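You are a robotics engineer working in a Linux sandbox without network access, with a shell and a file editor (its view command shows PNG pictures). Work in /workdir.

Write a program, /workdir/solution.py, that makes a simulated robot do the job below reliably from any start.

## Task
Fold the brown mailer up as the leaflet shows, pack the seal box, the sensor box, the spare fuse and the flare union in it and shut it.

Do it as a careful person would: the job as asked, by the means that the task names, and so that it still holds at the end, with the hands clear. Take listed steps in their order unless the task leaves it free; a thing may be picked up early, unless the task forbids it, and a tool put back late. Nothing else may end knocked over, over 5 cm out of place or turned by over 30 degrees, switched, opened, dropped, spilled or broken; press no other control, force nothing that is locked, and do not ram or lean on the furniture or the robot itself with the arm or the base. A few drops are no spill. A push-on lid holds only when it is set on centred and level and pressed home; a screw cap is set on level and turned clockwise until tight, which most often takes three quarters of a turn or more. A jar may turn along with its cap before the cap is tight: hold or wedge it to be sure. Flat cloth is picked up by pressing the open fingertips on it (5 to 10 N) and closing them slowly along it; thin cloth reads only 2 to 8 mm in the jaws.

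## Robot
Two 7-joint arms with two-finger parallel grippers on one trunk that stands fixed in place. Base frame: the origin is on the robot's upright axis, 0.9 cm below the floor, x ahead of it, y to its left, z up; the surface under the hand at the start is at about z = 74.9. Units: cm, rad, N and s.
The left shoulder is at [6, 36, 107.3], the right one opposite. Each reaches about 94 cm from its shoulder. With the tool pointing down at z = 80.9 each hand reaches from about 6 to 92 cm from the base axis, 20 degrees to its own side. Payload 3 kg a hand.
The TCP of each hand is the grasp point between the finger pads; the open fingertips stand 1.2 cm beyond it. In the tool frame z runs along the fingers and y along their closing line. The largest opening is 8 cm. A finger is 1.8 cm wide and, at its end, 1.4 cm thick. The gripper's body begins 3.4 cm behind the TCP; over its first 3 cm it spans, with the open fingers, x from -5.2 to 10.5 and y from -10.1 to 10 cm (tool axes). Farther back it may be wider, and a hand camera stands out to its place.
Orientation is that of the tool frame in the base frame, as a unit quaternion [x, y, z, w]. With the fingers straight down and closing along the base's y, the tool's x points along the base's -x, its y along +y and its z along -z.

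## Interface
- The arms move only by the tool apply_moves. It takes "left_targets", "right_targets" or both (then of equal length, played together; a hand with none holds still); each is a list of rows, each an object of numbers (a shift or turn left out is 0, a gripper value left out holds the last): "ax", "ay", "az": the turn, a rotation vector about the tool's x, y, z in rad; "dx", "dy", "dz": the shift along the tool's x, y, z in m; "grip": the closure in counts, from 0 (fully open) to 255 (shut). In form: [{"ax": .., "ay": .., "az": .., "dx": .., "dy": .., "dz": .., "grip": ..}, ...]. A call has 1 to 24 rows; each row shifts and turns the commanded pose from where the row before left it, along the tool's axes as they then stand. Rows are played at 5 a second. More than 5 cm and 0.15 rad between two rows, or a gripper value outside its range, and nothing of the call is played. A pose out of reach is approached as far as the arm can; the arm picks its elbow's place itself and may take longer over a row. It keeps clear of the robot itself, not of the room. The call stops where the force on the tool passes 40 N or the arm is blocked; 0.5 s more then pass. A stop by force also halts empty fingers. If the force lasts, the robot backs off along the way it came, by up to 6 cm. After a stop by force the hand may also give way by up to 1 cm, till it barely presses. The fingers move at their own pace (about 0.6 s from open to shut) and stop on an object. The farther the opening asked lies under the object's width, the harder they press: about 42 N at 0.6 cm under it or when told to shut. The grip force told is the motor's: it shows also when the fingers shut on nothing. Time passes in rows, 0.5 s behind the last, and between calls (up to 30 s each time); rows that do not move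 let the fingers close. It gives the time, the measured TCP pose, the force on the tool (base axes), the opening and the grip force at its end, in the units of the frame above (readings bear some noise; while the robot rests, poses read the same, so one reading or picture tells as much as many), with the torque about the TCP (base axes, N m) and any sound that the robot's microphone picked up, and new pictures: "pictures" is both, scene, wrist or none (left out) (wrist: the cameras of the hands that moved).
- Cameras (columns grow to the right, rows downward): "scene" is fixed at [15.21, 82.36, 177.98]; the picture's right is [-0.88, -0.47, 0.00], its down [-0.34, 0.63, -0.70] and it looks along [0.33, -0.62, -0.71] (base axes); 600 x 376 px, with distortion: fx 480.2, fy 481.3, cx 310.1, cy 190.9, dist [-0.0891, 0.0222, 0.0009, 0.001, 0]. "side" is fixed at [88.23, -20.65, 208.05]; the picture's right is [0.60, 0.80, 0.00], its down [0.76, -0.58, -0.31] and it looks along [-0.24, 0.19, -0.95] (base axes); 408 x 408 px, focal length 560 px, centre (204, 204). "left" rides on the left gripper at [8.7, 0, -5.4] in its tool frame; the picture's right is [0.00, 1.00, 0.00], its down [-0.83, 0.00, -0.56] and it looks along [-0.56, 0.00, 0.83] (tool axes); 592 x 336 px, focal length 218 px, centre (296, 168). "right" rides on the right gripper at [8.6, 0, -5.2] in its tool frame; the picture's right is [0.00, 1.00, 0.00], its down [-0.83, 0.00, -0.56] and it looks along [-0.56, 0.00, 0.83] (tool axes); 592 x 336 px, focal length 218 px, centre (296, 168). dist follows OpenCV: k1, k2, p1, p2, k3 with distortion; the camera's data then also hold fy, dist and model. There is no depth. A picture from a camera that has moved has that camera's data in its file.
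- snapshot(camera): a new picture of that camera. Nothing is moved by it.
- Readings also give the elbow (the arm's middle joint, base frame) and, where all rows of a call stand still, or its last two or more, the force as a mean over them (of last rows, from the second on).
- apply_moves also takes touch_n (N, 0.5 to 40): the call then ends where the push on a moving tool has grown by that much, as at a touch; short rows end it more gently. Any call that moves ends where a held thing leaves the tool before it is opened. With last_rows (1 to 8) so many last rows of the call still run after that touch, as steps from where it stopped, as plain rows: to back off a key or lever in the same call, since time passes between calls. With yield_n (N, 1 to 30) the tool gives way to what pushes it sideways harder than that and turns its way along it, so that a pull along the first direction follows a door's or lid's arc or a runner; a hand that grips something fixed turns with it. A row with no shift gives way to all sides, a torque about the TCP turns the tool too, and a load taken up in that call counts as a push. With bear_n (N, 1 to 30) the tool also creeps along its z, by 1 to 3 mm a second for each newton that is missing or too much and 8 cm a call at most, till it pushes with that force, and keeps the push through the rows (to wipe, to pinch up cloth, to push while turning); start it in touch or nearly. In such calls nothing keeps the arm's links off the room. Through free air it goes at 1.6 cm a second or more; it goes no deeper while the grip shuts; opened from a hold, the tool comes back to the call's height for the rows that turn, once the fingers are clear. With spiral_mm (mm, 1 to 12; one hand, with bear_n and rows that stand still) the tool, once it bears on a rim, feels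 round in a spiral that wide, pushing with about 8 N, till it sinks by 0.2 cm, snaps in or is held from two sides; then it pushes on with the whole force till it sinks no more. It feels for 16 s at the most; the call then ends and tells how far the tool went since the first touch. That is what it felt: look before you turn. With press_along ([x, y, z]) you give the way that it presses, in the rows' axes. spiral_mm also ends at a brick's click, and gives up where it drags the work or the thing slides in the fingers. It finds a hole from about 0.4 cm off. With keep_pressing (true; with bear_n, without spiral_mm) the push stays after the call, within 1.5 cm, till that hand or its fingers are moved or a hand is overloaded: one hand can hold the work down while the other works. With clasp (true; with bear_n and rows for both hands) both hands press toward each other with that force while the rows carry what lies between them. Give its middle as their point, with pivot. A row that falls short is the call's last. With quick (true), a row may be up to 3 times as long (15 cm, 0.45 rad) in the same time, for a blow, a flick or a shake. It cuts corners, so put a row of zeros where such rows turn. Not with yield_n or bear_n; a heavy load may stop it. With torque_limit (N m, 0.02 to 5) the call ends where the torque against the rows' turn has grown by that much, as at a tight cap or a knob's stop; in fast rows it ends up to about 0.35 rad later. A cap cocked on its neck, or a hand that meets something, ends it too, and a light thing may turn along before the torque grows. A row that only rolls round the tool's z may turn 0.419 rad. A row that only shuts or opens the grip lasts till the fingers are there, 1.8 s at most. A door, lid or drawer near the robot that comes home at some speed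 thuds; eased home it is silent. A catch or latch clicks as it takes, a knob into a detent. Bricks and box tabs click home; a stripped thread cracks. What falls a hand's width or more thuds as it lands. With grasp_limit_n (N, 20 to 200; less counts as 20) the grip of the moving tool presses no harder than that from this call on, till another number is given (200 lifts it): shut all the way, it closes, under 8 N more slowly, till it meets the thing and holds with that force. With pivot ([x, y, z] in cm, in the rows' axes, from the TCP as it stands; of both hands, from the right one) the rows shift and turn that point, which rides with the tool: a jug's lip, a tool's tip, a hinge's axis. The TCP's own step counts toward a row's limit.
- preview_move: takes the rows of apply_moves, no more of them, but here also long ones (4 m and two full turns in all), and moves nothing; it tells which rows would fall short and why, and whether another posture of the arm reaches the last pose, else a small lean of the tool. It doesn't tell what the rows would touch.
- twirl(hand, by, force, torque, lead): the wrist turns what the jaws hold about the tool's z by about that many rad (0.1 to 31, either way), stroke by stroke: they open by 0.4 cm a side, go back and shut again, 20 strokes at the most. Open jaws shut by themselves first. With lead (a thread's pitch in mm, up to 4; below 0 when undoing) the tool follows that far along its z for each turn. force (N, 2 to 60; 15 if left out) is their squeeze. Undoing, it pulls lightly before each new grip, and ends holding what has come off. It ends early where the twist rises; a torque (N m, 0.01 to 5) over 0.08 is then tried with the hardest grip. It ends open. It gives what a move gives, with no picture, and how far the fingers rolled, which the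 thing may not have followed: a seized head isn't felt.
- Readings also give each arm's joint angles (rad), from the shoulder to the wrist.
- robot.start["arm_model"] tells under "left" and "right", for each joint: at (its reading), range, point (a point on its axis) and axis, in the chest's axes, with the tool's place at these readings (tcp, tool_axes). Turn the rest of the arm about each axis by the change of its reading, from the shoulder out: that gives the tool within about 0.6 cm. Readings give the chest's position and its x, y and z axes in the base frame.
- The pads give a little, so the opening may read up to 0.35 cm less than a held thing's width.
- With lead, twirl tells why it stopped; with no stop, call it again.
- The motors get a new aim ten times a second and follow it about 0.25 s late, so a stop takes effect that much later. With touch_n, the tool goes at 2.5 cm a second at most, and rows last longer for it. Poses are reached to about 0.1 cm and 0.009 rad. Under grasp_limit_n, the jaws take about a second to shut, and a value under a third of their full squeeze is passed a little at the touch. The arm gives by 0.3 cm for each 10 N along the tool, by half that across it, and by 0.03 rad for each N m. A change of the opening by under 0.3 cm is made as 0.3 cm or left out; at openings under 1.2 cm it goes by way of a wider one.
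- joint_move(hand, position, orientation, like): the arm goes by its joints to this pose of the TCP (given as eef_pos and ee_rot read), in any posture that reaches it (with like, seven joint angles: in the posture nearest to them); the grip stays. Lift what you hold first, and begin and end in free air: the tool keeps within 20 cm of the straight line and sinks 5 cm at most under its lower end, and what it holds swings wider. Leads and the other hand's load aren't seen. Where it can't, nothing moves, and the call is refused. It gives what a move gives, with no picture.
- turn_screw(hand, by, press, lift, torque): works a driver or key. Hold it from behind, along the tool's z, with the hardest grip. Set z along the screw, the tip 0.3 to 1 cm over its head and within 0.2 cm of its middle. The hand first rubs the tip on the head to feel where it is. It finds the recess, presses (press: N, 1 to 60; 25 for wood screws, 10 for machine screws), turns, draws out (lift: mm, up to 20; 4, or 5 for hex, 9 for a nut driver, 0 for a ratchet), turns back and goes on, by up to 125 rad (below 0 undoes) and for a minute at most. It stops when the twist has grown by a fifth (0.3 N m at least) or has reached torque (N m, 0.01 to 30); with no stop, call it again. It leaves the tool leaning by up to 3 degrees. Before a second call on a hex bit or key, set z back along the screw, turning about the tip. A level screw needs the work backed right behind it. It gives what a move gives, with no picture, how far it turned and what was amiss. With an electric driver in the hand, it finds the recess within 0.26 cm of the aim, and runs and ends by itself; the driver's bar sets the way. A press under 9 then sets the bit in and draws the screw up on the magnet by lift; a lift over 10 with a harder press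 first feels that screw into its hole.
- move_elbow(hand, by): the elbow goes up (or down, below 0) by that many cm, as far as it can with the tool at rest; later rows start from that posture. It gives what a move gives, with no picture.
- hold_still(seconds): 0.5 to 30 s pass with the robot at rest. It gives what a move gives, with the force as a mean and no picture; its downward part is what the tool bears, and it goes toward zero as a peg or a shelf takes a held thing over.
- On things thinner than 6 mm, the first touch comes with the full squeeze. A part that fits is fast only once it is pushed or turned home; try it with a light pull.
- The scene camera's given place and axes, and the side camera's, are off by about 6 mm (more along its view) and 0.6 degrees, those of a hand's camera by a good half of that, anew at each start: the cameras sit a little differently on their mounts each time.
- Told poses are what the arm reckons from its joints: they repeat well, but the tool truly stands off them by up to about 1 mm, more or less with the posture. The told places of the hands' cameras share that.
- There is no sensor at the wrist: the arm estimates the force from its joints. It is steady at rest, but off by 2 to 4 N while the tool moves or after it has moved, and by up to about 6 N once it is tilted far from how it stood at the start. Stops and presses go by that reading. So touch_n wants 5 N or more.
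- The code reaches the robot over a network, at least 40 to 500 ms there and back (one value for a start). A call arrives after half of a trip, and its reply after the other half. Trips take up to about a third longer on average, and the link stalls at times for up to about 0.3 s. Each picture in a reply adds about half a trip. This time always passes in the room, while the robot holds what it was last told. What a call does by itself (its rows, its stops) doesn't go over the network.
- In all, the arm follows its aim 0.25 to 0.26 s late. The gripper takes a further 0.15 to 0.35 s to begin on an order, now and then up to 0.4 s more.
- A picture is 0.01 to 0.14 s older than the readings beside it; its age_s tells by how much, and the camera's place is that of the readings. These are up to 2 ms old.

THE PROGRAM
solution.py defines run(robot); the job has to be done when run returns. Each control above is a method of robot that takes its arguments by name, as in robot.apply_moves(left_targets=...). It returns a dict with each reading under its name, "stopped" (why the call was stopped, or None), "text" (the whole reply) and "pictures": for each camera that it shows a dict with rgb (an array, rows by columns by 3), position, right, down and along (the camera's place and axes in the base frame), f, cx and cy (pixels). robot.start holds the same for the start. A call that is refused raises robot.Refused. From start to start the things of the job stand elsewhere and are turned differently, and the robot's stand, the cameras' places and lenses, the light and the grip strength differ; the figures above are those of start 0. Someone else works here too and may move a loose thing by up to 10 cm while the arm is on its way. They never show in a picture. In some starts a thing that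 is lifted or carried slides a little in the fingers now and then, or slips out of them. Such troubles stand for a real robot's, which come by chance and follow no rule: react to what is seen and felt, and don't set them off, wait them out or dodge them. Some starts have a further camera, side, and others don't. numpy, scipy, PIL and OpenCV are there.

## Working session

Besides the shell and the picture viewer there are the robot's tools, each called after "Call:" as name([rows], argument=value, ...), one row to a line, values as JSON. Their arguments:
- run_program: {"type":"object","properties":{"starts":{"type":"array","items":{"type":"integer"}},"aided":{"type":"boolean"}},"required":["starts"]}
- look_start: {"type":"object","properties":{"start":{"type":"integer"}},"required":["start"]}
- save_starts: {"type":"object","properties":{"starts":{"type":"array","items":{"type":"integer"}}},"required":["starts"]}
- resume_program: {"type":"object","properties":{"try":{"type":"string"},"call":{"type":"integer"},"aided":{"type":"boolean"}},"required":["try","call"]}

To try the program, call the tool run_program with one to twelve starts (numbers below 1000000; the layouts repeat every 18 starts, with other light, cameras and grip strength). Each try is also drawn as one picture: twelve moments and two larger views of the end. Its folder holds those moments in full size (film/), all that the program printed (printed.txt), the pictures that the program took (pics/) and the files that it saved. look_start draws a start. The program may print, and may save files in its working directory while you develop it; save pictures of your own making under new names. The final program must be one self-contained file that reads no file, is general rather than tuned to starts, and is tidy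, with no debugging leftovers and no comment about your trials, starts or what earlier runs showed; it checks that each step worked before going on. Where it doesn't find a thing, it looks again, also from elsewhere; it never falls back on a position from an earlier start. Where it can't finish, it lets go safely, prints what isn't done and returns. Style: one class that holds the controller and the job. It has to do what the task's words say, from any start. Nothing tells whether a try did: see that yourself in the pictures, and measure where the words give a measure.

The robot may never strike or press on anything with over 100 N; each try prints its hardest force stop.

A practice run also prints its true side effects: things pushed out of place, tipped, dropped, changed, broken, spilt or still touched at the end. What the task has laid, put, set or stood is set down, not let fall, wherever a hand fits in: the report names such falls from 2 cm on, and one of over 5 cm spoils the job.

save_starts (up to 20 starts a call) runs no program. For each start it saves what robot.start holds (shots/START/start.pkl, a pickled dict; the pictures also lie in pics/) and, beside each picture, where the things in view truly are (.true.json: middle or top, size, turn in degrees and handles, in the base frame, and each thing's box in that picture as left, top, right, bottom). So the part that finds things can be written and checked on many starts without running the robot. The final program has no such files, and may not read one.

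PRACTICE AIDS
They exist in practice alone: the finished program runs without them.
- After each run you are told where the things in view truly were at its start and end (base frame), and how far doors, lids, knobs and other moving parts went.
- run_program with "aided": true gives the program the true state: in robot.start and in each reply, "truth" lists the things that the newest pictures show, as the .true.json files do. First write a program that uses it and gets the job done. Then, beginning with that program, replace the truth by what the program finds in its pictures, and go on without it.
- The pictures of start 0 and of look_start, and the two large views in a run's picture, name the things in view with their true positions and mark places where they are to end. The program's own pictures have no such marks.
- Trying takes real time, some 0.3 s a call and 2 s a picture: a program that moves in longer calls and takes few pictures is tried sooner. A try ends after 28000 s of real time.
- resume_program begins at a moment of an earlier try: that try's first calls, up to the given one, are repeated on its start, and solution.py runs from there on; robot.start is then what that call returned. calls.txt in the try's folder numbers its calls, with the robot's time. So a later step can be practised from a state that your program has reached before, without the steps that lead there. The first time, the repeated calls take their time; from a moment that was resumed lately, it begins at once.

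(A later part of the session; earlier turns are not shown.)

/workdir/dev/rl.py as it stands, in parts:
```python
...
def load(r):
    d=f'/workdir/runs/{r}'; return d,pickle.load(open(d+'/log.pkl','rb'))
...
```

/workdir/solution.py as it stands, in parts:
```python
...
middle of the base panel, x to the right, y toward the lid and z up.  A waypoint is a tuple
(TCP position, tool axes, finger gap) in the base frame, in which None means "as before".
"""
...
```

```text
truly, parts that move: brown mailer right lid wing turns from 90 (shut) to 0 (open) degrees: 0 at the start, 0 to 172 on the way, 95.6 at the end; brown mailer left front ear turns from 90 (shut) to 0 (open) degrees: -0 at the start, -62.9 to 150.7 on the way, 89.5 at the end; brown mailer right back ear turns from 90 (shut) to 0 (open) degrees: 0 at the start, -52.9 to 150.7 on the way, 89.5 at the end; brown mailer front wall turns from 90 (shut) to 0 (open) degrees: 0 at the start, 0 to 157.2 on the way, 89.3 at the end; brown mailer left outer wall turns from 90 (shut) to 0 (open) degrees: -0 at the start, -0 to 90.5 on the way, 89.5 at the end; brown mailer right inner wall turns from 90 (shut) to 0 (open) degrees: 0 at the start, -0.1 to 110.2 on the way, 91.1 at the end; brown mailer left wall top turns from 90 (shut) to 0 (open) degrees: 0 at the start, -0.4 to 99.1 on the way, 89.3 at the end; brown mailer right wall top turns from 90 (shut) to 0 (open) degrees: 0 at the start, -0.1 to 99.2 on the way, 88.2 at the end
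While trying to pack the parts: stopped in row 4 (left hand): the held thing left the tool; the commanded pose is now the measured one
The mailer is folded, packed and shut.

start 203: the program ran to its end; ended at 800 s after 416 calls; force stops 0; side effects: none; picture: runs/045_start203/film.png
truly, at the start (base frame, cm): brown mailer middle [63.0, -6.2, 74.3], turned -131.0 degrees; seal box middle [79.9, 16.4, 75.0], turned -108.0 degrees; brown mailer inside top [63.3, -6.5, 74.5], turned -131.0 degrees; sensor box middle [60.1, 16.1, 75.0], turned 144.0 degrees; spare fuse middle [54.9, -34.6, 75.4], turned -84.0 degrees; flare union middle [70.9, -35.7, 75.2], turned -146.0 degrees; brown mailer right inner wall middle [50.2, -20.7, 74.3], turned to 0.0 degrees (shut 90.0, open 0.0); brown mailer right wall top middle [52.3, -18.3, 74.3], turned to 0.0 degrees (shut 90.0, open 0.0); brown mailer right back ear middle [61.4, -20.8, 74.3], turned to 0.0 degrees (shut 90.0, open 0.0); brown mailer right outer wall middle [54.5, -15.8, 74.3], turned to -0.0 degrees (shut 90.0, open 0.0); brown mailer right lid wing middle [68.6, -25.7, 74.3], turned to 0.0 degrees (shut 90.0, open 0.0); brown mailer right front ear middle [48.7, -9.6, 74.3], turned to -0.0 degrees (shut 90.0, open 0.0); brown mailer back wall middle [69.4, -11.9, 74.3], turned to -0.0 degrees (shut 90.0, open 0.0); brown mailer left front ear middle [64.6, 8.4, 74.3], turned to -0.0 degrees (shut 90.0, open 0.0); brown mailer lid middle [75.8, -17.5, 74.3], turned to -0.0 degrees (shut 90.0, open 0.0); brown mailer left inner wall middle [75.8, 8.3, 74.3], turned to 0.0 degrees (shut 90.0, open 0.0)
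truly, at the end (base frame, cm): brown mailer middle [57.4, -1.7, 74.3], turned -90.0 degrees; seal box middle [58.0, 3.8, 75.3], turned -180.0 degrees; brown mailer inside top [57.8, -1.7, 74.5], turned -90.0 degrees; sensor box middle [57.9, -4.8, 75.3], turned -180.0 degrees; spare fuse middle [58.1, -0.8, 75.7], turned 1.0 degrees; flare union middle [58.0, -8.3, 75.5], turned -178.0 degrees; brown mailer right wall top middle [57.5, -11.2, 80.2], turned to 89.3 degrees (shut 90.0, open 0.0); brown mailer left wall top middle [57.4, 7.8, 80.2], turned to 88.1 degrees (shut 90.0, open 0.0); brown mailer right outer wall middle [57.5, -11.5, 77.3], turned to 89.5 degrees (shut 90.0, open 0.0); brown mailer right lid wing middle [57.5, -10.2, 77.8], turned to 95.3 degrees (shut 90.0, open 0.0); brown mailer right front ear middle [54.3, -11.2, 77.2], turned to 89.5 degrees (shut 90.0, open 0.0); brown mailer right inner wall middle [57.5, -10.8, 77.3], turned to 90.0 degrees (shut 90.0, open 0.0); brown mailer left outer wall middle [57.4, 8.2, 77.3], turned to 89.5 degrees (shut 90.0, open 0.0); brown mailer right back ear middle [60.6, -11.2, 77.1], turned to 89.5 degrees (shut 90.0, open 0.0); brown mailer left lid wing middle [57.4, 6.8, 77.8], turned to 95.0 degrees (shut 90.0, open 0.0); brown mailer left inner wall middle [57.4, 7.5, 77.4], turned to 91.2 degrees (shut 90.0, open 0.0)
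truly, parts that move: brown mailer right inner wall turns from 90 (shut) to 0 (open) degrees: 0 at the start, -0.1 to 102.9 on the way, 90 at the end; brown mailer right wall top turns from 90 (shut) to 0 (open) degrees: 0 at the start, -0.1 to 99.2 on the way, 89.3 at the end; brown mailer right back ear turns from 90 (shut) to 0 (open) degrees: 0 at the start, -53.6 to 151 on the way, 89.5 at the end; brown mailer right outer wall turns from 90 (shut) to 0 (open) degrees: -0 at the start, -0 to 90.5 on the way, 89.5 at the end; brown mailer right lid wing turns from 90 (shut) to 0 (open) degrees: 0 at the start, 0 to 172 on the way, 95.3 at the end; brown mailer right front ear turns from 90 (shut) to 0 (open) degrees: -0 at the start, -66.1 to 150.9 on the way, 89.5 at the end; brown mailer back wall turns from 90 (shut) to 0 (open) degrees: -0 at the start, -0 to 154.5 on the way, 91 at the end; brown mailer left front ear turns from 90 (shut) to 0 (open) degrees: -0 at the start, -63.6 to 152.1 on the way, 89.5 at the end
The mailer is folded, packed and shut.

start 204: the program ran to its end; ended at 836 s after 402 calls; force stops 0; side effects: none; picture: runs/045_start204/film.png
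truly, at the start (base frame, cm): brown mailer middle [63.6, 25.7, 74.5], turned -142.0 degrees; seal box middle [57.7, 51.8, 75.2], turned 110.0 degrees; brown mailer inside top [63.9, 25.4, 74.6], turned -142.0 degrees; sensor box middle [47.0, 36.7, 75.2], turned -92.0 degrees; spare fuse middle [54.6, -5.7, 75.5], turned -119.0 degrees; flare union middle [77.0, -14.2, 75.3], turned 153.0 degrees; brown mailer right lid wing middle [65.7, 5.5, 74.5], turned to 0.0 degrees (shut 90.0, open 0.0); brown mailer right back ear middle [59.5, 11.6, 74.5], turned to 0.0 degrees (shut 90.0, open 0.0); brown mailer front wall middle [58.3, 32.4, 74.5], turned to 0.0 degrees (shut 90.0, open 0.0); brown mailer right inner wall middle [48.5, 13.7, 74.5], turned to 0.0 degrees (shut 90.0, open 0.0); brown mailer right front ear middle [49.0, 24.9, 74.5], turned to -0.0 degrees (shut 90.0, open 0.0); brown mailer right wall top middle [51.0, 15.7, 74.5], turned to 0.0 degrees (shut 90.0, open 0.0); brown mailer right outer wall middle [53.6, 17.7, 74.5], turned to -0.0 degrees (shut 90.0, open 0.0); brown mailer left front ear middle [67.8, 39.8, 74.5], turned to -0.0 degrees (shut 90.0, open 0.0); brown mailer lid middle [74.2, 12.3, 74.5], turned to -0.0 degrees (shut 90.0, open 0.0); brown mailer back wall middle [69.0, 18.9, 74.5], turned to -0.0 degrees (shut 90.0, open 0.0)
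truly, at the end (base frame, cm): brown mailer middle [54.6, 2.7, 74.5], turned -90.0 degrees; sensor box middle [54.9, -0.1, 75.5], turned -180.0 degrees; flare union middle [55.2, -3.6, 75.6], turned -178.0 degrees; brown mailer left wall top middle [54.5, 12.2, 80.4], turned to 88.2 degrees (shut 90.0, open 0.0); brown mailer right wall top middle [54.6, -6.9, 80.4], turned to 88.3 degrees (shut 90.0, open 0.0); brown mailer left outer wall middle [54.5, 12.5, 77.5], turned to 89.5 degrees (shut 90.0, open 0.0); brown mailer left lid wing middle [54.6, 11.1, 78.0], turned to 96.2 degrees (shut 90.0, open 0.0); brown mailer left inner wall middle [54.5, 11.8, 77.5], turned to 91.1 degrees (shut 90.0, open 0.0); brown mailer left front ear middle [51.3, 12.2, 77.3], turned to 89.5 degrees (shut 90.0, open 0.0); brown mailer left back ear middle [57.6, 12.2, 77.3], turned to 89.5 degrees (shut 90.0, open 0.0); brown mailer right outer wall middle [54.6, -7.2, 77.5], turned to 89.5 degrees (shut 90.0, open 0.0); brown mailer right lid wing middle [54.7, -5.8, 78.0], turned to 95.6 degrees (shut 90.0, open 0.0); brown mailer right front ear middle [51.4, -6.9, 77.3], turned to 89.5 degrees (shut 90.0, open 0.0); brown mailer right inner wall middle [54.6, -6.5, 77.5], turned to 91.0 degrees (shut 90.0, open 0.0); brown mailer right back ear middle [57.7, -6.8, 77.3], turned to 89.5 degrees (shut 90.0, open 0.0); brown mailer lid middle [54.6, 2.7, 80.2], turned to 91.4 degrees (shut 90.0, open 0.0)
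truly, parts that move: brown mailer right lid wing turns from 90 (shut) to 0 (open) degrees: 0 at the start, 0 to 172 on the way, 95.6 at the end; brown mailer right back ear turns from 90 (shut) to 0 (open) degrees: 0 at the start, -52.5 to 152.5 on the way, 89.5 at the end; brown mailer front wall turns from 90 (shut) to 0 (open) degrees: 0 at the start, 0 to 157.4 on the way, 89.3 at the end; brown mailer right inner wall turns from 90 (shut) to 0 (open) degrees: 0 at the start, -0.1 to 111.1 on the way, 91 at the end; brown mailer right front ear turns from 90 (shut) to 0 (open) degrees: -0 at the start, -67.2 to 152.8 on the way, 89.5 at the end; brown mailer right wall top turns from 90 (shut) to 0 (open) degrees: 0 at the start, -0.1 to 99.2 on the way, 88.3 at the end; brown mailer right outer wall turns from 90 (shut) to 0 (open) degrees: -0 at the start, -0 to 90.5 on the way, 89.5 at the end; brown mailer left front ear turns from 90 (shut) to 0 (open) degrees: -0 at the start, -63.7 to 151.2 on the way, 89.5 at the end
The mailer is folded, packed and shut.

start 205: the program ran to its end; ended at 815 s after 416 calls; force stops 0; side effects: none; picture: runs/045_start205/film.png
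truly, at the start (base frame, cm): brown mailer middle [53.3, 0.8, 73.7], turned -75.0 degrees; seal box middle [58.1, 32.6, 74.5], turned 14.0 degrees; brown mailer inside top [53.7, 0.9, 73.9], turned -75.0 degrees; sensor box middle [64.9, 44.1, 74.4], turned -123.0 degrees; spare fuse middle [67.1, -41.2, 74.8], turned 86.0 degrees; flare union middle [59.8, -28.4, 74.6], turned -56.0 degrees; brown mailer right wall top middle [57.4, -14.8, 73.7], turned to 0.0 degrees (shut 90.0, open 0.0); brown mailer right inner wall middle [58.2, -17.9, 73.7], turned to 0.0 degrees (shut 90.0, open 0.0); brown mailer right outer wall middle [56.5, -11.6, 73.7], turned to -0.0 degrees (shut 90.0, open 0.0); brown mailer right front ear middle [48.2, -13.0, 73.7], turned to -0.0 degrees (shut 90.0, open 0.0); brown mailer left inner wall middle [48.4, 19.4, 73.7], turned to 0.0 degrees (shut 90.0, open 0.0); brown mailer left wall top middle [49.2, 16.3, 73.7], turned to 0.0 degrees (shut 90.0, open 0.0); brown mailer left back ear middle [58.4, 14.5, 73.7], turned to 0.0 degrees (shut 90.0, open 0.0); brown mailer right back ear middle [64.5, -8.7, 73.7], turned to 0.0 degrees (shut 90.0, open 0.0); brown mailer left outer wall middle [50.0, 13.1, 73.7], turned to -0.0 degrees (shut 90.0, open 0.0); brown mailer left lid wing middle [67.1, 15.6, 73.7], turned to 0.0 degrees (shut 90.0, open 0.0)
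truly, at the end (base frame, cm): brown mailer middle [54.4, -0.6, 73.7], turned -91.0 degrees; seal box middle [55.2, 5.2, 74.8], turned -4.0 degrees; brown mailer inside top [54.8, -0.6, 73.9], turned -91.0 degrees; sensor box middle [54.9, -3.8, 74.7], turned 178.0 degrees; spare fuse middle [55.2, 0.3, 75.1], turned -1.0 degrees; flare union middle [54.9, -7.2, 74.9], turned -1.0 degrees; brown mailer right wall top middle [54.3, -10.1, 79.6], turned to 88.2 degrees (shut 90.0, open 0.0); brown mailer left wall top middle [54.6, 9.0, 79.6], turned to 88.3 degrees (shut 90.0, open 0.0); brown mailer right outer wall middle [54.3, -10.4, 76.7], turned to 89.5 degrees (shut 90.0, open 0.0); brown mailer left outer wall middle [54.6, 9.3, 76.7], turned to 89.5 degrees (shut 90.0, open 0.0); brown mailer right lid wing middle [54.4, -9.1, 77.2], turned to 94.9 degrees (shut 90.0, open 0.0); brown mailer right inner wall middle [54.3, -9.7, 76.8], turned to 91.1 degrees (shut 90.0, open 0.0); brown mailer left lid wing middle [54.6, 7.9, 77.2], turned to 95.0 degrees (shut 90.0, open 0.0); brown mailer right front ear middle [51.1, -10.0, 76.6], turned to 89.5 degrees (shut 90.0, open 0.0); brown mailer left front ear middle [51.4, 9.0, 76.6], turned to 89.5 degrees (shut 90.0, open 0.0); brown mailer left inner wall middle [54.6, 8.6, 76.8], turned to 91.0 degrees (shut 90.0, open 0.0)
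truly, parts that move: brown mailer right wall top turns from 90 (shut) to 0 (open) degrees: 0 at the start, -0.1 to 99.1 on the way, 88.2 at the end; brown mailer right inner wall turns from 90 (shut) to 0 (open) degrees: 0 at the start, -0.1 to 110.1 on the way, 91.1 at the end; brown mailer right outer wall turns from 90 (shut) to 0 (open) degrees: -0 at the start, -0 to 90.4 on the way, 89.5 at the end; brown mailer right front ear turns from 90 (shut) to 0 (open) degrees: -0 at the start, -66.2 to 151.3 on the way, 89.5 at the end; brown mailer left inner wall turns from 90 (shut) to 0 (open) degrees: 0 at the start, 0 to 110 on the way, 91 at the end; brown mailer left wall top turns from 90 (shut) to 0 (open) degrees: 0 at the start, -0.3 to 99.1 on the way, 88.3 at the end; brown mailer left back ear turns from 90 (shut) to 0 (open) degrees: 0 at the start, -48.3 to 155.4 on the way, 89.5 at the end; brown mailer right back ear turns from 90 (shut) to 0 (open) degrees: 0 at the start, -48.3 to 150 on the way, 89.5 at the end
The mailer is folded, packed and shut.

start 206: the program ran to its end; ended at 932 s after 429 calls; force stops 0; side effects: none; picture: runs/045_start206/film.png
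truly, at the start (base frame, cm): brown mailer middle [60.7, -16.4, 74.8], turned -119.0 degrees; seal box middle [56.3, 20.6, 75.5], turned 7.0 degrees; brown mailer inside top [61.1, -16.6, 74.9], turned -119.0 degrees; sensor box middle [83.3, 1.9, 75.5], turned 54.0 degrees; spare fuse middle [65.1, -46.8, 75.8], turned -132.0 degrees; flare union middle [61.5, -38.0, 75.6], turned 167.0 degrees; brown mailer left front ear middle [59.2, -1.8, 74.8], turned to -0.0 degrees (shut 90.0, open 0.0); brown mailer front wall middle [53.3, -12.2, 74.8], turned to 0.0 degrees (shut 90.0, open 0.0); brown mailer left outer wall middle [67.0, -5.2, 74.8], turned to -0.0 degrees (shut 90.0, open 0.0); brown mailer left wall top middle [68.6, -2.4, 74.8], turned to 0.0 degrees (shut 90.0, open 0.0); brown mailer left inner wall middle [70.2, 0.4, 74.8], turned to 0.0 degrees (shut 90.0, open 0.0); brown mailer right front ear middle [47.5, -22.7, 74.8], turned to -0.0 degrees (shut 90.0, open 0.0); brown mailer right inner wall middle [51.2, -33.2, 74.8], turned to 0.0 degrees (shut 90.0, open 0.0); brown mailer right wall top middle [52.8, -30.4, 74.8], turned to 0.0 degrees (shut 90.0, open 0.0); brown mailer right outer wall middle [54.4, -27.5, 74.8], turned to -0.0 degrees (shut 90.0, open 0.0); brown mailer right back ear middle [62.2, -31.0, 74.8], turned to 0.0 degrees (shut 90.0, open 0.0)
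truly, at the end (base frame, cm): brown mailer middle [54.8, -2.8, 74.8], turned -90.0 degrees; seal box middle [55.4, 2.6, 75.8], turned 1.0 degrees; brown mailer inside top [55.2, -2.8, 74.9], turned -90.0 degrees; sensor box middle [55.3, -5.6, 75.8], turned 0.0 degrees; spare fuse middle [55.3, -1.5, 76.1], turned -179.0 degrees; flare union middle [55.3, -9.0, 75.9], turned -178.0 degrees; brown mailer right wall top middle [54.9, -12.3, 80.7], turned to 88.9 degrees (shut 90.0, open 0.0); brown mailer left wall top middle [54.8, 6.7, 80.7], turned to 88.6 degrees (shut 90.0, open 0.0); brown mailer right outer wall middle [54.9, -12.6, 77.8], turned to 89.5 degrees (shut 90.0, open 0.0); brown mailer right lid wing middle [55.0, -11.3, 78.3], turned to 95.8 degrees (shut 90.0, open 0.0); brown mailer right inner wall middle [54.9, -11.9, 77.8], turned to 90.4 degrees (shut 90.0, open 0.0); brown mailer right front ear middle [51.7, -12.3, 77.6], turned to 89.5 degrees (shut 90.0, open 0.0); brown mailer right back ear middle [58.0, -12.3, 77.6], turned to 89.5 degrees (shut 90.0, open 0.0); brown mailer left outer wall middle [54.8, 7.1, 77.8], turned to 89.5 degrees (shut 90.0, open 0.0); brown mailer left lid wing middle [54.8, 5.7, 78.3], turned to 96.8 degrees (shut 90.0, open 0.0); brown mailer left inner wall middle [54.8, 6.4, 77.8], turned to 90.7 degrees (shut 90.0, open 0.0)
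truly, parts that move: brown mailer left front ear turns from 90 (shut) to 0 (open) degrees: -0 at the start, -63.7 to 148.7 on the way, 89.5 at the end; brown mailer front wall turns from 90 (shut) to 0 (open) degrees: 0 at the start, 0 to 157.2 on the way, 89.3 at the end; brown mailer left outer wall turns from 90 (shut) to 0 (open) degrees: -0 at the start, -0 to 90.4 on the way, 89.5 at the end; brown mailer left wall top turns from 90 (shut) to 0 (open) degrees: 0 at the start, -0.3 to 99.2 on the way, 88.6 at the end; brown mailer left inner wall turns from 90 (shut) to 0 (open) degrees: 0 at the start, 0 to 105.9 on the way, 90.7 at the end; brown mailer right front ear turns from 90 (shut) to 0 (open) degrees: -0 at the start, -66.3 to 148.6 on the way, 89.5 at the end; brown mailer right inner wall turns from 90 (shut) to 0 (open) degrees: 0 at the start, -0.1 to 105.2 on the way, 90.4 at the end; brown mailer right wall top turns from 90 (shut) to 0 (open) degrees: 0 at the start, -0.1 to 99.1 on the way, 88.9 at the end
While trying to clear the table: the seal box is not in the fingers
The mailer is folded, packed and shut.

start 207: the program ran to its end; ended at 965 s after 445 calls; force stops 1, the hardest at 40 N; side effects: none; picture: runs/045_start207/film.png
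truly, at the start (base frame, cm): brown mailer middle [68.0, 12.4, 74.0], turned 21.0 degrees; seal box middle [66.1, 47.1, 74.8], turned 71.0 degrees; brown mailer inside top [67.8, 12.8, 74.1], turned 21.0 degrees; sensor box middle [84.4, 33.5, 74.7], turned -47.0 degrees; spare fuse middle [47.1, -28.7, 75.0], turned -118.0 degrees; flare union middle [48.7, -13.0, 74.8], turned 124.0 degrees; brown mailer tuck flap middle [59.0, 35.8, 74.0], turned to -0.0 degrees (shut 90.0, open 0.0); brown mailer lid middle [61.9, 28.3, 74.0], turned to -0.0 degrees (shut 90.0, open 0.0); brown mailer left lid wing middle [51.7, 24.5, 74.0], turned to 0.0 degrees (shut 90.0, open 0.0); brown mailer left front ear middle [59.8, 0.2, 74.0], turned to -0.0 degrees (shut 90.0, open 0.0); brown mailer right lid wing middle [72.0, 32.3, 74.0], turned to 0.0 degrees (shut 90.0, open 0.0); brown mailer back wall middle [64.9, 20.4, 74.0], turned to -0.0 degrees (shut 90.0, open 0.0); brown mailer front wall middle [71.1, 4.4, 74.0], turned to 0.0 degrees (shut 90.0, open 0.0); brown mailer left back ear middle [53.8, 16.0, 74.0], turned to 0.0 degrees (shut 90.0, open 0.0); brown mailer left wall top middle [53.0, 6.6, 74.0], turned to 0.0 degrees (shut 90.0, open 0.0); brown mailer left outer wall middle [56.0, 7.8, 74.0], turned to -0.0 degrees (shut 90.0, open 0.0)
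truly, at the end (base frame, cm): brown mailer middle [55.2, 0.8, 74.0], turned -90.0 degrees; brown mailer inside top [55.6, 0.8, 74.1], turned -90.0 degrees; sensor box middle [55.5, -2.3, 75.0], turned 0.0 degrees; spare fuse middle [55.2, 1.6, 75.3], turned -180.0 degrees; flare union middle [55.7, -5.7, 75.1], turned -179.0 degrees; brown mailer left wall top middle [55.2, 10.3, 79.9], turned to 88.3 degrees (shut 90.0, open 0.0); brown mailer right wall top middle [55.2, -8.7, 79.9], turned to 88.4 degrees (shut 90.0, open 0.0); brown mailer left outer wall middle [55.2, 10.7, 77.0], turned to 89.5 degrees (shut 90.0, open 0.0); brown mailer right outer wall middle [55.2, -9.1, 77.0], turned to 89.5 degrees (shut 90.0, open 0.0); brown mailer left lid wing middle [55.2, 9.2, 77.5], turned to 96.7 degrees (shut 90.0, open 0.0); brown mailer left inner wall middle [55.2, 9.9, 77.0], turned to 91.0 degrees (shut 90.0, open 0.0); brown mailer left front ear middle [52.0, 10.3, 76.8], turned to 89.5 degrees (shut 90.0, open 0.0); brown mailer right lid wing middle [55.2, -7.7, 77.5], turned to 95.9 degrees (shut 90.0, open 0.0); brown mailer right inner wall middle [55.2, -8.3, 77.0], turned to 90.9 degrees (shut 90.0, open 0.0); brown mailer right front ear middle [52.0, -8.7, 76.8], turned to 89.5 degrees (shut 90.0, open 0.0); brown mailer left back ear middle [58.3, 10.3, 76.8], turned to 89.5 degrees (shut 90.0, open 0.0)
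truly, parts that move: brown mailer tuck flap turns from 90 (shut) to 0 (open) degrees: -0 at the start, -2.6 to 109.9 on the way, 88.2 at the end; brown mailer lid turns from 90 (shut) to 0 (open) degrees: -0 at the start, -40 to 91.3 on the way, 91.3 at the end; brown mailer left lid wing turns from 90 (shut) to 0 (open) degrees: 0 at the start, 0 to 172 on the way, 96.7 at the end; brown mailer left front ear turns from 90 (shut) to 0 (open) degrees: -0 at the start, -63.7 to 150.6 on the way, 89.5 at the end; brown mailer right lid wing turns from 90 (shut) to 0 (open) degrees: 0 at the start, 0 to 172 on the way, 95.9 at the end; brown mailer back wall turns from 90 (shut) to 0 (open) degrees: -0 at the start, -0 to 154.3 on the way, 91.1 at the end; brown mailer front wall turns from 90 (shut) to 0 (open) degrees: 0 at the start, 0 to 157.3 on the way, 89.3 at the end; brown mailer left back ear turns from 90 (shut) to 0 (open) degrees: 0 at the start, -52.7 to 154.2 on the way, 89.5 at the end
The mailer is folded, packed and shut.

start 208: the program ran to its end; ended at 840 s after 430 calls; force stops 0; side effects: none; picture: runs/045_start208/film.png
truly, at the start (base frame, cm): brown mailer middle [65.9, 8.9, 73.7], turned 167.0 degrees; seal box middle [78.6, 24.4, 74.5], turned 48.0 degrees; brown mailer inside top [65.8, 8.5, 73.9], turned 167.0 degrees; sensor box middle [70.1, 34.4, 74.5], turned 50.0 degrees; spare fuse middle [46.7, -17.0, 74.8], turned -38.0 degrees; flare union middle [56.6, -34.6, 74.6], turned -128.0 degrees; brown mailer tuck flap middle [60.2, -15.6, 73.7], turned to -0.0 degrees (shut 90.0, open 0.0); brown mailer lid middle [62.0, -7.7, 73.7], turned to -0.0 degrees (shut 90.0, open 0.0); brown mailer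 right lid wing middle [51.4, -5.4, 73.7], turned to 0.0 degrees (shut 90.0, open 0.0); brown mailer left lid wing middle [72.6, -10.3, 73.7], turned to 0.0 degrees (shut 90.0, open 0.0); brown mailer right front ear middle [56.1, 19.8, 73.7], turned to -0.0 degrees (shut 90.0, open 0.0); brown mailer right inner wall middle [47.0, 13.2, 73.7], turned to 0.0 degrees (shut 90.0, open 0.0); brown mailer right wall top middle [50.2, 12.5, 73.7], turned to 0.0 degrees (shut 90.0, open 0.0); brown mailer right outer wall middle [53.4, 11.8, 73.7], turned to -0.0 degrees (shut 90.0, open 0.0); brown mailer back wall middle [63.9, 0.5, 73.7], turned to -0.0 degrees (shut 90.0, open 0.0); brown mailer right back ear middle [52.3, 3.3, 73.7], turned to 0.0 degrees (shut 90.0, open 0.0)
truly, at the end (base frame, cm): brown mailer middle [54.7, -0.1, 73.7], turned -90.0 degrees; seal box middle [55.1, 5.1, 74.8], turned 0.0 degrees; sensor box middle [55.0, -3.2, 74.8], turned 0.0 degrees; spare fuse middle [55.4, 0.8, 75.1], turned 1.0 degrees; flare union middle [55.3, -6.6, 74.9], turned -179.0 degrees; brown mailer right wall top middle [54.8, -9.6, 79.6], turned to 88.0 degrees (shut 90.0, open 0.0); brown mailer left wall top middle [54.6, 9.4, 79.6], turned to 88.3 degrees (shut 90.0, open 0.0); brown mailer right outer wall middle [54.8, -10.0, 76.7], turned to 89.5 degrees (shut 90.0, open 0.0); brown mailer left outer wall middle [54.6, 9.7, 76.7], turned to 89.5 degrees (shut 90.0, open 0.0); brown mailer right lid wing middle [54.8, -8.6, 77.2], turned to 96.1 degrees (shut 90.0, open 0.0); brown mailer right inner wall middle [54.8, -9.3, 76.8], turned to 91.3 degrees (shut 90.0, open 0.0); brown mailer left lid wing middle [54.7, 8.3, 77.2], turned to 96.8 degrees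 (shut 90.0, open 0.0); brown mailer left inner wall middle [54.6, 9.0, 76.8], turned to 91.0 degrees (shut 90.0, open 0.0); brown mailer left front ear middle [51.4, 9.4, 76.6], turned to 89.5 degrees (shut 90.0, open 0.0); brown mailer right back ear middle [57.9, -9.6, 76.5], turned to 89.5 degrees (shut 90.0, open 0.0); brown mailer left back ear middle [57.7, 9.4, 76.5], turned to 89.5 degrees (shut 90.0, open 0.0)
truly, parts that move: brown mailer tuck flap turns from 90 (shut) to 0 (open) degrees: -0 at the start, -2.6 to 109.7 on the way, 88.2 at the end; brown mailer lid turns from 90 (shut) to 0 (open) degrees: -0 at the start, -40.8 to 91.4 on the way, 91.3 at the end; brown mailer right lid wing turns from 90 (shut) to 0 (open) degrees: 0 at the start, 0 to 172 on the way, 96.1 at the end; brown mailer left lid wing turns from 90 (shut) to 0 (open) degrees: 0 at the start, 0 to 172 on the way, 96.8 at the end; brown mailer right front ear turns from 90 (shut) to 0 (open) degrees: -0 at the start, -67.4 to 151.7 on the way, 89.5 at the end; brown mailer right inner wall turns from 90 (shut) to 0 (open) degrees: 0 at the start, 0 to 109.9 on the way, 91.3 at the end; brown mailer right wall top turns from 90 (shut) to 0 (open) degrees: 0 at the start, 0 to 99.1 on the way, 88 at the end; brown mailer right outer wall turns from 90 (shut) to 0 (open) degrees: -0 at the start, -0 to 90.4 on the way, 89.5 at the end
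The mailer is folded, packed and shut.

start 209: the program ran to its end; ended at 903 s after 421 calls; force stops 1, the hardest at 40 N; side effects: none; picture: runs/045_start209/film.png
truly, at the start (base frame, cm): brown mailer middle [52.0, 13.7, 74.0], turned -40.0 degrees; seal box middle [58.4, 48.4, 74.8], turned 26.0 degrees; brown mailer inside top [52.2, 14.0, 74.1], turned -40.0 degrees; sensor box middle [67.3, 46.8, 74.7], turned 143.0 degrees; spare fuse middle [49.3, -13.8, 75.0], turned -30.0 degrees; flare union middle [57.3, -8.0, 74.9], turned 7.0 degrees; brown mailer right front ear middle [55.8, -0.5, 74.0], turned to -0.0 degrees (shut 90.0, open 0.0); brown mailer right outer wall middle [61.8, 5.5, 74.0], turned to -0.0 degrees (shut 90.0, open 0.0); brown mailer left lid wing middle [54.5, 33.8, 74.0], turned to 0.0 degrees (shut 90.0, open 0.0); brown mailer right wall top middle [64.3, 3.4, 74.0], turned to 0.0 degrees (shut 90.0, open 0.0); brown mailer right inner wall middle [66.8, 1.4, 74.0], turned to 0.0 degrees (shut 90.0, open 0.0); brown mailer front wall middle [46.5, 7.1, 74.0], turned to 0.0 degrees (shut 90.0, open 0.0); brown mailer left back ear middle [48.1, 27.9, 74.0], turned to 0.0 degrees (shut 90.0, open 0.0); brown mailer right back ear middle [66.6, 12.6, 74.0], turned to 0.0 degrees (shut 90.0, open 0.0); brown mailer left inner wall middle [37.1, 26.0, 74.0], turned to 0.0 degrees (shut 90.0, open 0.0); brown mailer tuck flap middle [68.0, 33.1, 74.0], turned to -0.0 degrees (shut 90.0, open 0.0)
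truly, at the end (base frame, cm): brown mailer middle [55.2, 1.8, 74.0], turned -90.0 degrees; seal box middle [55.7, 7.2, 75.1], turned -1.0 degrees; sensor box middle [55.8, -1.0, 75.0], turned -180.0 degrees; spare fuse middle [55.7, 3.1, 75.3], turned 0.0 degrees; flare union middle [55.5, -4.4, 75.2], turned -1.0 degrees; brown mailer left wall top middle [55.3, 11.4, 79.9], turned to 88.1 degrees (shut 90.0, open 0.0); brown mailer right wall top middle [55.2, -7.7, 79.9], turned to 88.1 degrees (shut 90.0, open 0.0); brown mailer left outer wall middle [55.3, 11.7, 77.0], turned to 89.5 degrees (shut 90.0, open 0.0); brown mailer left lid wing middle [55.3, 10.3, 77.5], turned to 95.6 degrees (shut 90.0, open 0.0); brown mailer left front ear middle [52.1, 11.4, 76.8], turned to 89.5 degrees (shut 90.0, open 0.0); brown mailer left inner wall middle [55.3, 11.0, 77.0], turned to 91.2 degrees (shut 90.0, open 0.0); brown mailer right outer wall middle [55.2, -8.0, 77.0], turned to 89.5 degrees (shut 90.0, open 0.0); brown mailer left back ear middle [58.4, 11.3, 76.7], turned to 89.5 degrees (shut 90.0, open 0.0); brown mailer right lid wing middle [55.2, -6.6, 77.5], turned to 95.6 degrees (shut 90.0, open 0.0); brown mailer right inner wall middle [55.2, -7.3, 77.0], turned to 91.2 degrees (shut 90.0, open 0.0); brown mailer right back ear middle [58.3, -7.7, 76.7], turned to 89.5 degrees (shut 90.0, open 0.0)
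truly, parts that move: brown mailer right front ear turns from 90 (shut) to 0 (open) degrees: -0 at the start, -65.9 to 153.8 on the way, 89.5 at the end; brown mailer right outer wall turns from 90 (shut) to 0 (open) degrees: -0 at the start, -0 to 90.5 on the way, 89.5 at the end; brown mailer left lid wing turns from 90 (shut) to 0 (open) degrees: 0 at the start, 0 to 172 on the way, 95.6 at the end; brown mailer right wall top turns from 90 (shut) to 0 (open) degrees: 0 at the start, -0.1 to 99.1 on the way, 88.1 at the end; brown mailer right inner wall turns from 90 (shut) to 0 (open) degrees: 0 at the start, 0 to 110.1 on the way, 91.2 at the end; brown mailer front wall turns from 90 (shut) to 0 (open) degrees: 0 at the start, 0 to 157 on the way, 89.2 at the end; brown mailer left back ear turns from 90 (shut) to 0 (open) degrees: 0 at the start, -52.9 to 155.5 on the way, 89.5 at the end; brown mailer right back ear turns from 90 (shut) to 0 (open) degrees: 0 at the start, -52.9 to 150.1 on the way, 89.5 at the end
The mailer is folded, packed and shut.

start 210: the program ran to its end; ended at 967 s after 458 calls; force stops 0; side effects: none; picture: runs/045_start210/film.png
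truly, at the start (base frame, cm): brown mailer middle [59.4, 4.0, 73.4], turned 39.0 degrees; seal box middle [38.7, 41.5, 74.2], turned -63.0 degrees; brown mailer inside top [59.1, 4.3, 73.5], turned 39.0 degrees; sensor box middle [56.6, 41.2, 74.2], turned 92.0 degrees; spare fuse middle [40.3, -27.5, 74.4], turned 116.0 degrees; flare union middle [62.9, -18.4, 74.2], turned 102.0 degrees; brown mailer right lid wing middle [56.9, 24.1, 73.4], turned to 0.0 degrees (shut 90.0, open 0.0); brown mailer tuck flap middle [43.4, 23.4, 73.4], turned to -0.0 degrees (shut 90.0, open 0.0); brown mailer lid middle [48.5, 17.1, 73.4], turned to -0.0 degrees (shut 90.0, open 0.0); brown mailer left front ear middle [55.5, -10.2, 73.4], turned to -0.0 degrees (shut 90.0, open 0.0); brown mailer left inner wall middle [44.5, -8.3, 73.4], turned to 0.0 degrees (shut 90.0, open 0.0); brown mailer left wall top middle [46.9, -6.2, 73.4], turned to 0.0 degrees (shut 90.0, open 0.0); brown mailer right back ear middle [63.2, 18.1, 73.4], turned to 0.0 degrees (shut 90.0, open 0.0); brown mailer left outer wall middle [49.5, -4.1, 73.4], turned to -0.0 degrees (shut 90.0, open 0.0); brown mailer back wall middle [53.9, 10.6, 73.4], turned to -0.0 degrees (shut 90.0, open 0.0); brown mailer left lid wing middle [40.1, 10.3, 73.4], turned to 0.0 degrees (shut 90.0, open 0.0)
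truly, at the end (base frame, cm): brown mailer middle [54.8, 0.6, 73.4], turned -90.0 degrees; seal box middle [55.4, 5.7, 74.5], turned -1.0 degrees; brown mailer inside top [55.2, 0.6, 73.5], turned -90.0 degrees; sensor box middle [55.1, -2.1, 74.5], turned 180.0 degrees; spare fuse middle [55.4, 1.7, 74.7], turned -179.0 degrees; flare union middle [55.5, -5.7, 74.5], turned -179.0 degrees; brown mailer left wall top middle [54.8, 10.1, 79.3], turned to 88.1 degrees (shut 90.0, open 0.0); brown mailer right wall top middle [54.8, -8.9, 79.3], turned to 88.4 degrees (shut 90.0, open 0.0); brown mailer left outer wall middle [54.8, 10.5, 76.4], turned to 89.5 degrees (shut 90.0, open 0.0); brown mailer left lid wing middle [54.8, 9.1, 76.9], turned to 95.8 degrees (shut 90.0, open 0.0); brown mailer right outer wall middle [54.8, -9.2, 76.4], turned to 89.5 degrees (shut 90.0, open 0.0); brown mailer left inner wall middle [54.8, 9.7, 76.4], turned to 91.2 degrees (shut 90.0, open 0.0); brown mailer left front ear middle [51.6, 10.1, 76.2], turned to 89.5 degrees (shut 90.0, open 0.0); brown mailer right lid wing middle [54.9, -7.9, 76.9], turned to 95.5 degrees (shut 90.0, open 0.0); brown mailer right inner wall middle [54.8, -8.5, 76.4], turned to 90.9 degrees (shut 90.0, open 0.0); brown mailer left back ear middle [57.9, 10.1, 76.2], turned to 89.5 degrees (shut 90.0, open 0.0)
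truly, parts that move: brown mailer right lid wing turns from 90 (shut) to 0 (open) degrees: 0 at the start, 0 to 172 on the way, 95.5 at the end; brown mailer tuck flap turns from 90 (shut) to 0 (open) degrees: -0 at the start, -2.6 to 112.2 on the way, 88.2 at the end; brown mailer lid turns from 90 (shut) to 0 (open) degrees: -0 at the start, -40 to 91.3 on the way, 91.3 at the end; brown mailer left front ear turns from 90 (shut) to 0 (open) degrees: -0 at the start, -63.3 to 150.7 on the way, 89.5 at the end; brown mailer left inner wall turns from 90 (shut) to 0 (open) degrees: 0 at the start, 0 to 109.8 on the way, 91.2 at the end; brown mailer left wall top turns from 90 (shut) to 0 (open) degrees: 0 at the start, -0.2 to 99.1 on the way, 88.1 at the end; brown mailer right back ear turns from 90 (shut) to 0 (open) degrees: 0 at the start, -50.7 to 151 on the way, 89.5 at the end; brown mailer left outer wall turns from 90 (shut) to 0 (open) degrees: -0 at the start, -0 to 90.5 on the way, 89.5 at the end
The mailer is folded, packed and shut.

start 211: the program ran to its end; ended at 993 s after 458 calls; force stops 0; side effects: none; picture: runs/045_start211/film.png
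truly, at the start (base frame, cm): brown mailer middle [58.5, 11.3, 73.8], turned 62.0 degrees; seal box middle [57.6, 36.4, 74.4], turned -107.0 degrees; brown mailer inside top [58.2, 11.5, 73.9], turned 62.0 degrees; sensor box middle [39.4, 39.3, 74.5], turned 120.0 degrees; spare fuse middle [44.2, -9.9, 74.8], turned 155.0 degrees; flare union middle [62.7, -12.3, 74.6], turned -22.0 degrees; brown mailer left front ear middle [60.4, -3.2, 73.8], turned to -0.0 degrees (shut 90.0, open 0.0); brown mailer left inner wall middle [49.5, -5.8, 73.8], turned to 0.0 degrees (shut 90.0, open 0.0); brown mailer left wall top middle [51.0, -2.9, 73.8], turned to 0.0 degrees (shut 90.0, open 0.0); brown mailer left outer wall middle [52.5, 0.0, 73.8], turned to -0.0 degrees (shut 90.0, open 0.0); brown mailer right lid wing middle [48.4, 28.9, 73.8], turned to 0.0 degrees (shut 90.0, open 0.0); brown mailer right back ear middle [56.6, 25.9, 73.8], turned to 0.0 degrees (shut 90.0, open 0.0); brown mailer right inner wall middle [67.5, 28.4, 73.8], turned to 0.0 degrees (shut 90.0, open 0.0); brown mailer front wall middle [66.1, 7.3, 73.8], turned to 0.0 degrees (shut 90.0, open 0.0); brown mailer right wall top middle [66.0, 25.6, 73.8], turned to 0.0 degrees (shut 90.0, open 0.0); brown mailer left back ear middle [45.4, 4.7, 73.8], turned to 0.0 degrees (shut 90.0, open 0.0)
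truly, at the end (base frame, cm): brown mailer middle [54.7, 1.9, 73.8], turned -90.0 degrees; seal box middle [55.3, 7.2, 74.7], turned 180.0 degrees; brown mailer inside top [55.1, 1.9, 73.9], turned -90.0 degrees; sensor box middle [55.2, -0.8, 74.8], turned 180.0 degrees; spare fuse middle [55.1, 3.3, 75.1], turned -180.0 degrees; flare union middle [55.2, -4.3, 74.9], turned 0.0 degrees; brown mailer left wall top middle [54.7, 11.4, 79.7], turned to 88.1 degrees (shut 90.0, open 0.0); brown mailer right wall top middle [54.6, -7.6, 79.7], turned to 88.2 degrees (shut 90.0, open 0.0); brown mailer left outer wall middle [54.7, 11.8, 76.7], turned to 89.5 degrees (shut 90.0, open 0.0); brown mailer left lid wing middle [54.8, 10.4, 77.3], turned to 96.2 degrees (shut 90.0, open 0.0); brown mailer left inner wall middle [54.7, 11.1, 76.8], turned to 91.2 degrees (shut 90.0, open 0.0); brown mailer left front ear middle [51.5, 11.4, 76.6], turned to 89.5 degrees (shut 90.0, open 0.0); brown mailer left back ear middle [57.8, 11.4, 76.5], turned to 89.5 degrees (shut 90.0, open 0.0); brown mailer right outer wall middle [54.6, -7.9, 76.7], turned to 89.5 degrees (shut 90.0, open 0.0); brown mailer right lid wing middle [54.7, -6.6, 77.3], turned to 95.8 degrees (shut 90.0, open 0.0); brown mailer right inner wall middle [54.6, -7.2, 76.8], turned to 91.1 degrees (shut 90.0, open 0.0)
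truly, parts that move: brown mailer left front ear turns from 90 (shut) to 0 (open) degrees: -0 at the start, -63.3 to 150.6 on the way, 89.5 at the end; brown mailer left inner wall turns from 90 (shut) to 0 (open) degrees: 0 at the start, 0 to 110.2 on the way, 91.2 at the end; brown mailer left wall top turns from 90 (shut) to 0 (open) degrees: 0 at the start, -0.2 to 99.1 on the way, 88.1 at the end; brown mailer left outer wall turns from 90 (shut) to 0 (open) degrees: -0 at the start, -0 to 90.4 on the way, 89.5 at the end; brown mailer right lid wing turns from 90 (shut) to 0 (open) degrees: 0 at the start, 0 to 172 on the way, 95.8 at the end; brown mailer right back ear turns from 90 (shut) to 0 (open) degrees: 0 at the start, -53 to 153.1 on the way, 89.5 at the end; brown mailer right inner wall turns from 90 (shut) to 0 (open) degrees: 0 at the start, 0 to 110.6 on the way, 91.1 at the end; brown mailer front wall turns from 90 (shut) to 0 (open) degrees: 0 at the start, 0 to 157.3 on the way, 89.3 at the end
The mailer is folded, packed and shut.
```

```bash
cd /workdir && cp solution.py v/final_045.py && cat > dev/boxpics.py <<'EOF'
"""boxpics.py RUN : montage of the last look into the box and of the end view of each try"""
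import sys,glob,json,cv2,numpy as np
tiles=[];ends=[]
for d in sorted(glob.glob(f'/workdir/runs/{sys.argv[1]}_*')):
    c=[]
    for f in sorted(glob.glob(d+'/pics/*.json')):
        p=json.load(open(f))
        if 'along' in p and ('left' in f[-12:] or 'right' in f[-12:]) and abs(p['along'][2]+0.83)<0.02 and p['along'][0]>0.5 and 93<p['position'][2]<98: c.append(f)
    im=cv2.imread(c[-1][:-4]+'png')[70:230,176:416]; im=cv2.resize(im,None,fx=1.6,fy=1.6,interpolation=cv2.INTER_CUBIC)
    cv2.putText(im,d.split('start')[1]+' '+c[-1].split('/')[-1][:3],(5,20),0,0.6,(0,0,255),2); tiles.append(im)
    ends.append(sorted(glob.glob(d+'/film/*')))
while len(tiles)%4: tiles.append(0*tiles[0])
cv2.imwrite('/workdir/v/box.png',np.vstack([np.hstack(tiles[i:i+4]) for i in range(0,len(tiles),4)]))
print(ends[0])
EOF
python dev/boxpics.py 045
```

```text
['/workdir/runs/045_start200/film/00_0s.png', '/workdir/runs/045_start200/film/01_35s.png', '/workdir/runs/045_start200/film/02_58s.png', '/workdir/runs/045_start200/film/03_97s.png', '/workdir/runs/045_start200/film/04_142s.png', '/workdir/runs/045_start200/film/05_199s.png', '/workdir/runs/045_start200/film/06_252s.png', '/workdir/runs/045_start200/film/07_373s.png', '/workdir/runs/045_start200/film/08_520s.png', '/workdir/runs/045_start200/film/09_679s.png', '/workdir/runs/045_start200/film/10_756s.png', '/workdir/runs/045_start200/film/11_880s.png']
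```

View /workdir/v/box.png

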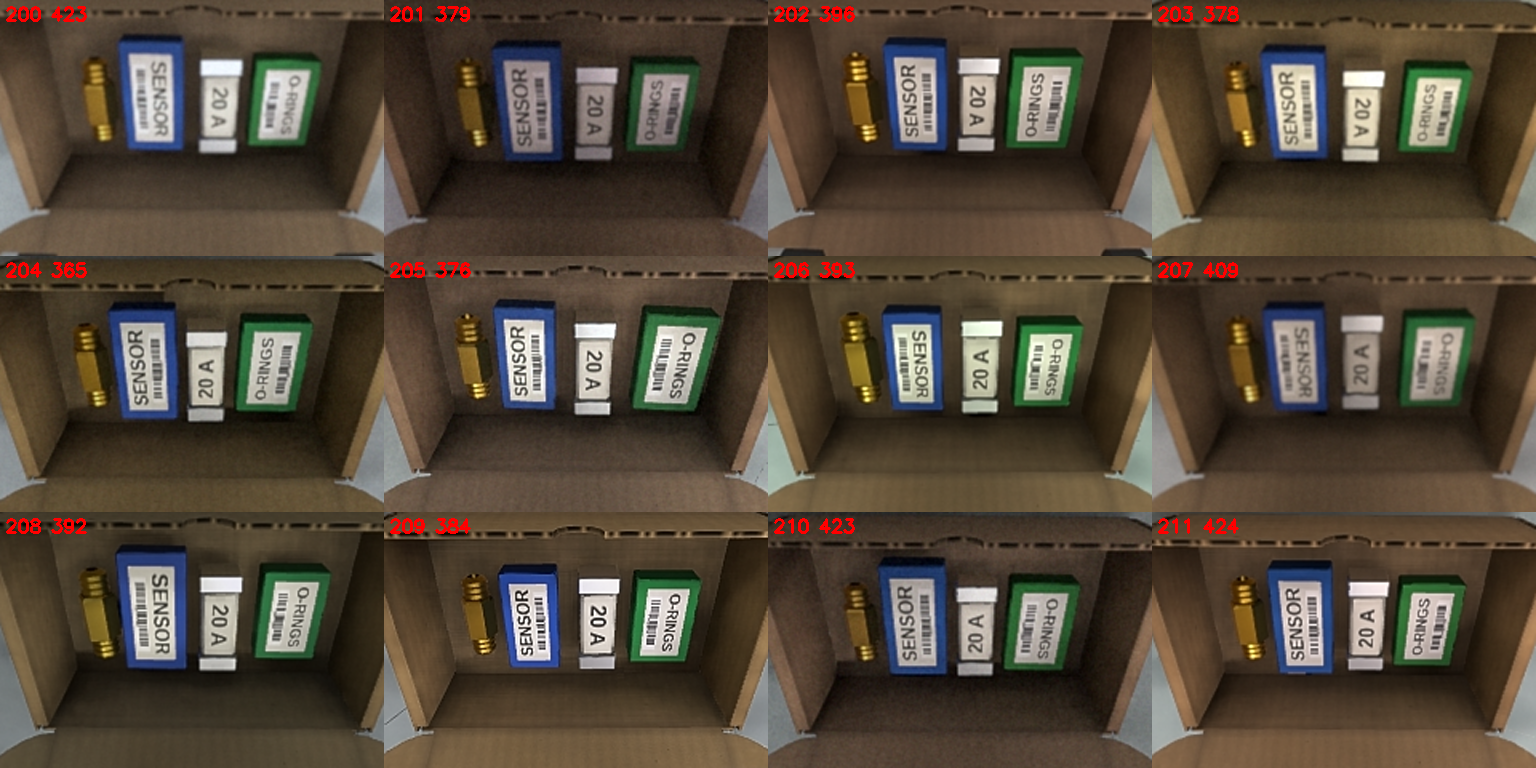

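View /workdir/runs/045_start200/film.png

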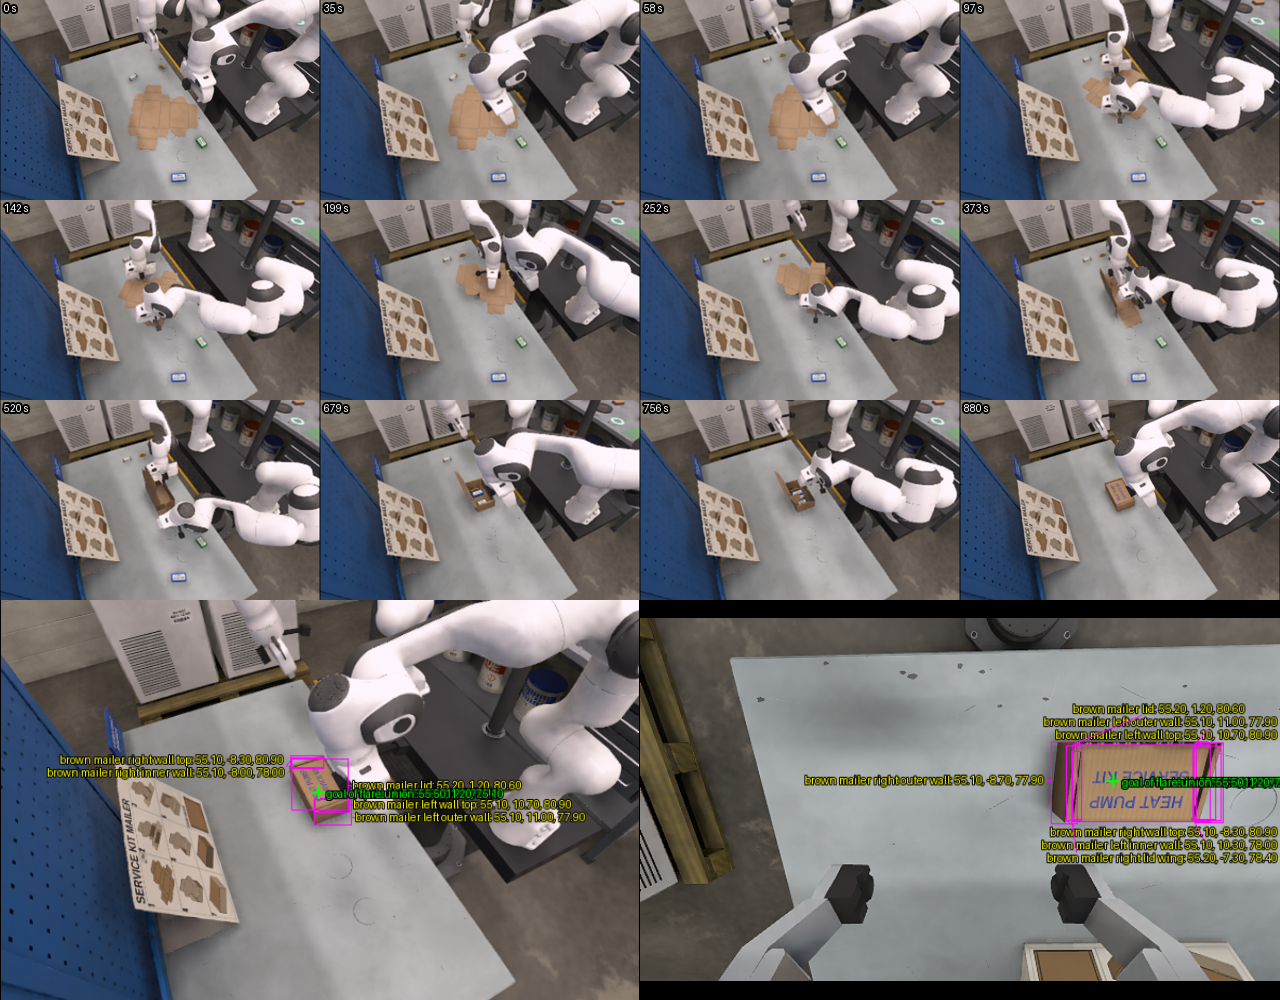

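```bash
cd /workdir && cat > dev/endpics.py <<'EOF'
"""endpics.py RUN : montage of the last right-hand picture of each try"""
import sys,glob,cv2,numpy as np
tiles=[]
for d in sorted(glob.glob(f'/workdir/runs/{sys.argv[1]}_*')):
    im=cv2.imread(sorted(glob.glob(d+'/pics/*right.png'))[-1])[90:270,176:416]; im=cv2.resize(im,None,fx=1.3,fy=1.3,interpolation=cv2.INTER_CUBIC)
    cv2.putText(im,d.split('start')[1],(5,20),0,0.6,(0,0,255),2); tiles.append(im)
while len(tiles)%4: tiles.append(0*tiles[0])
cv2.imwrite('/workdir/v/end.png',np.vstack([np.hstack(tiles[i:i+4]) for i in range(0,len(tiles),4)]))
EOF
python dev/endpics.py 045; ls v | grep -i leaf
```

```text
(no output)
```

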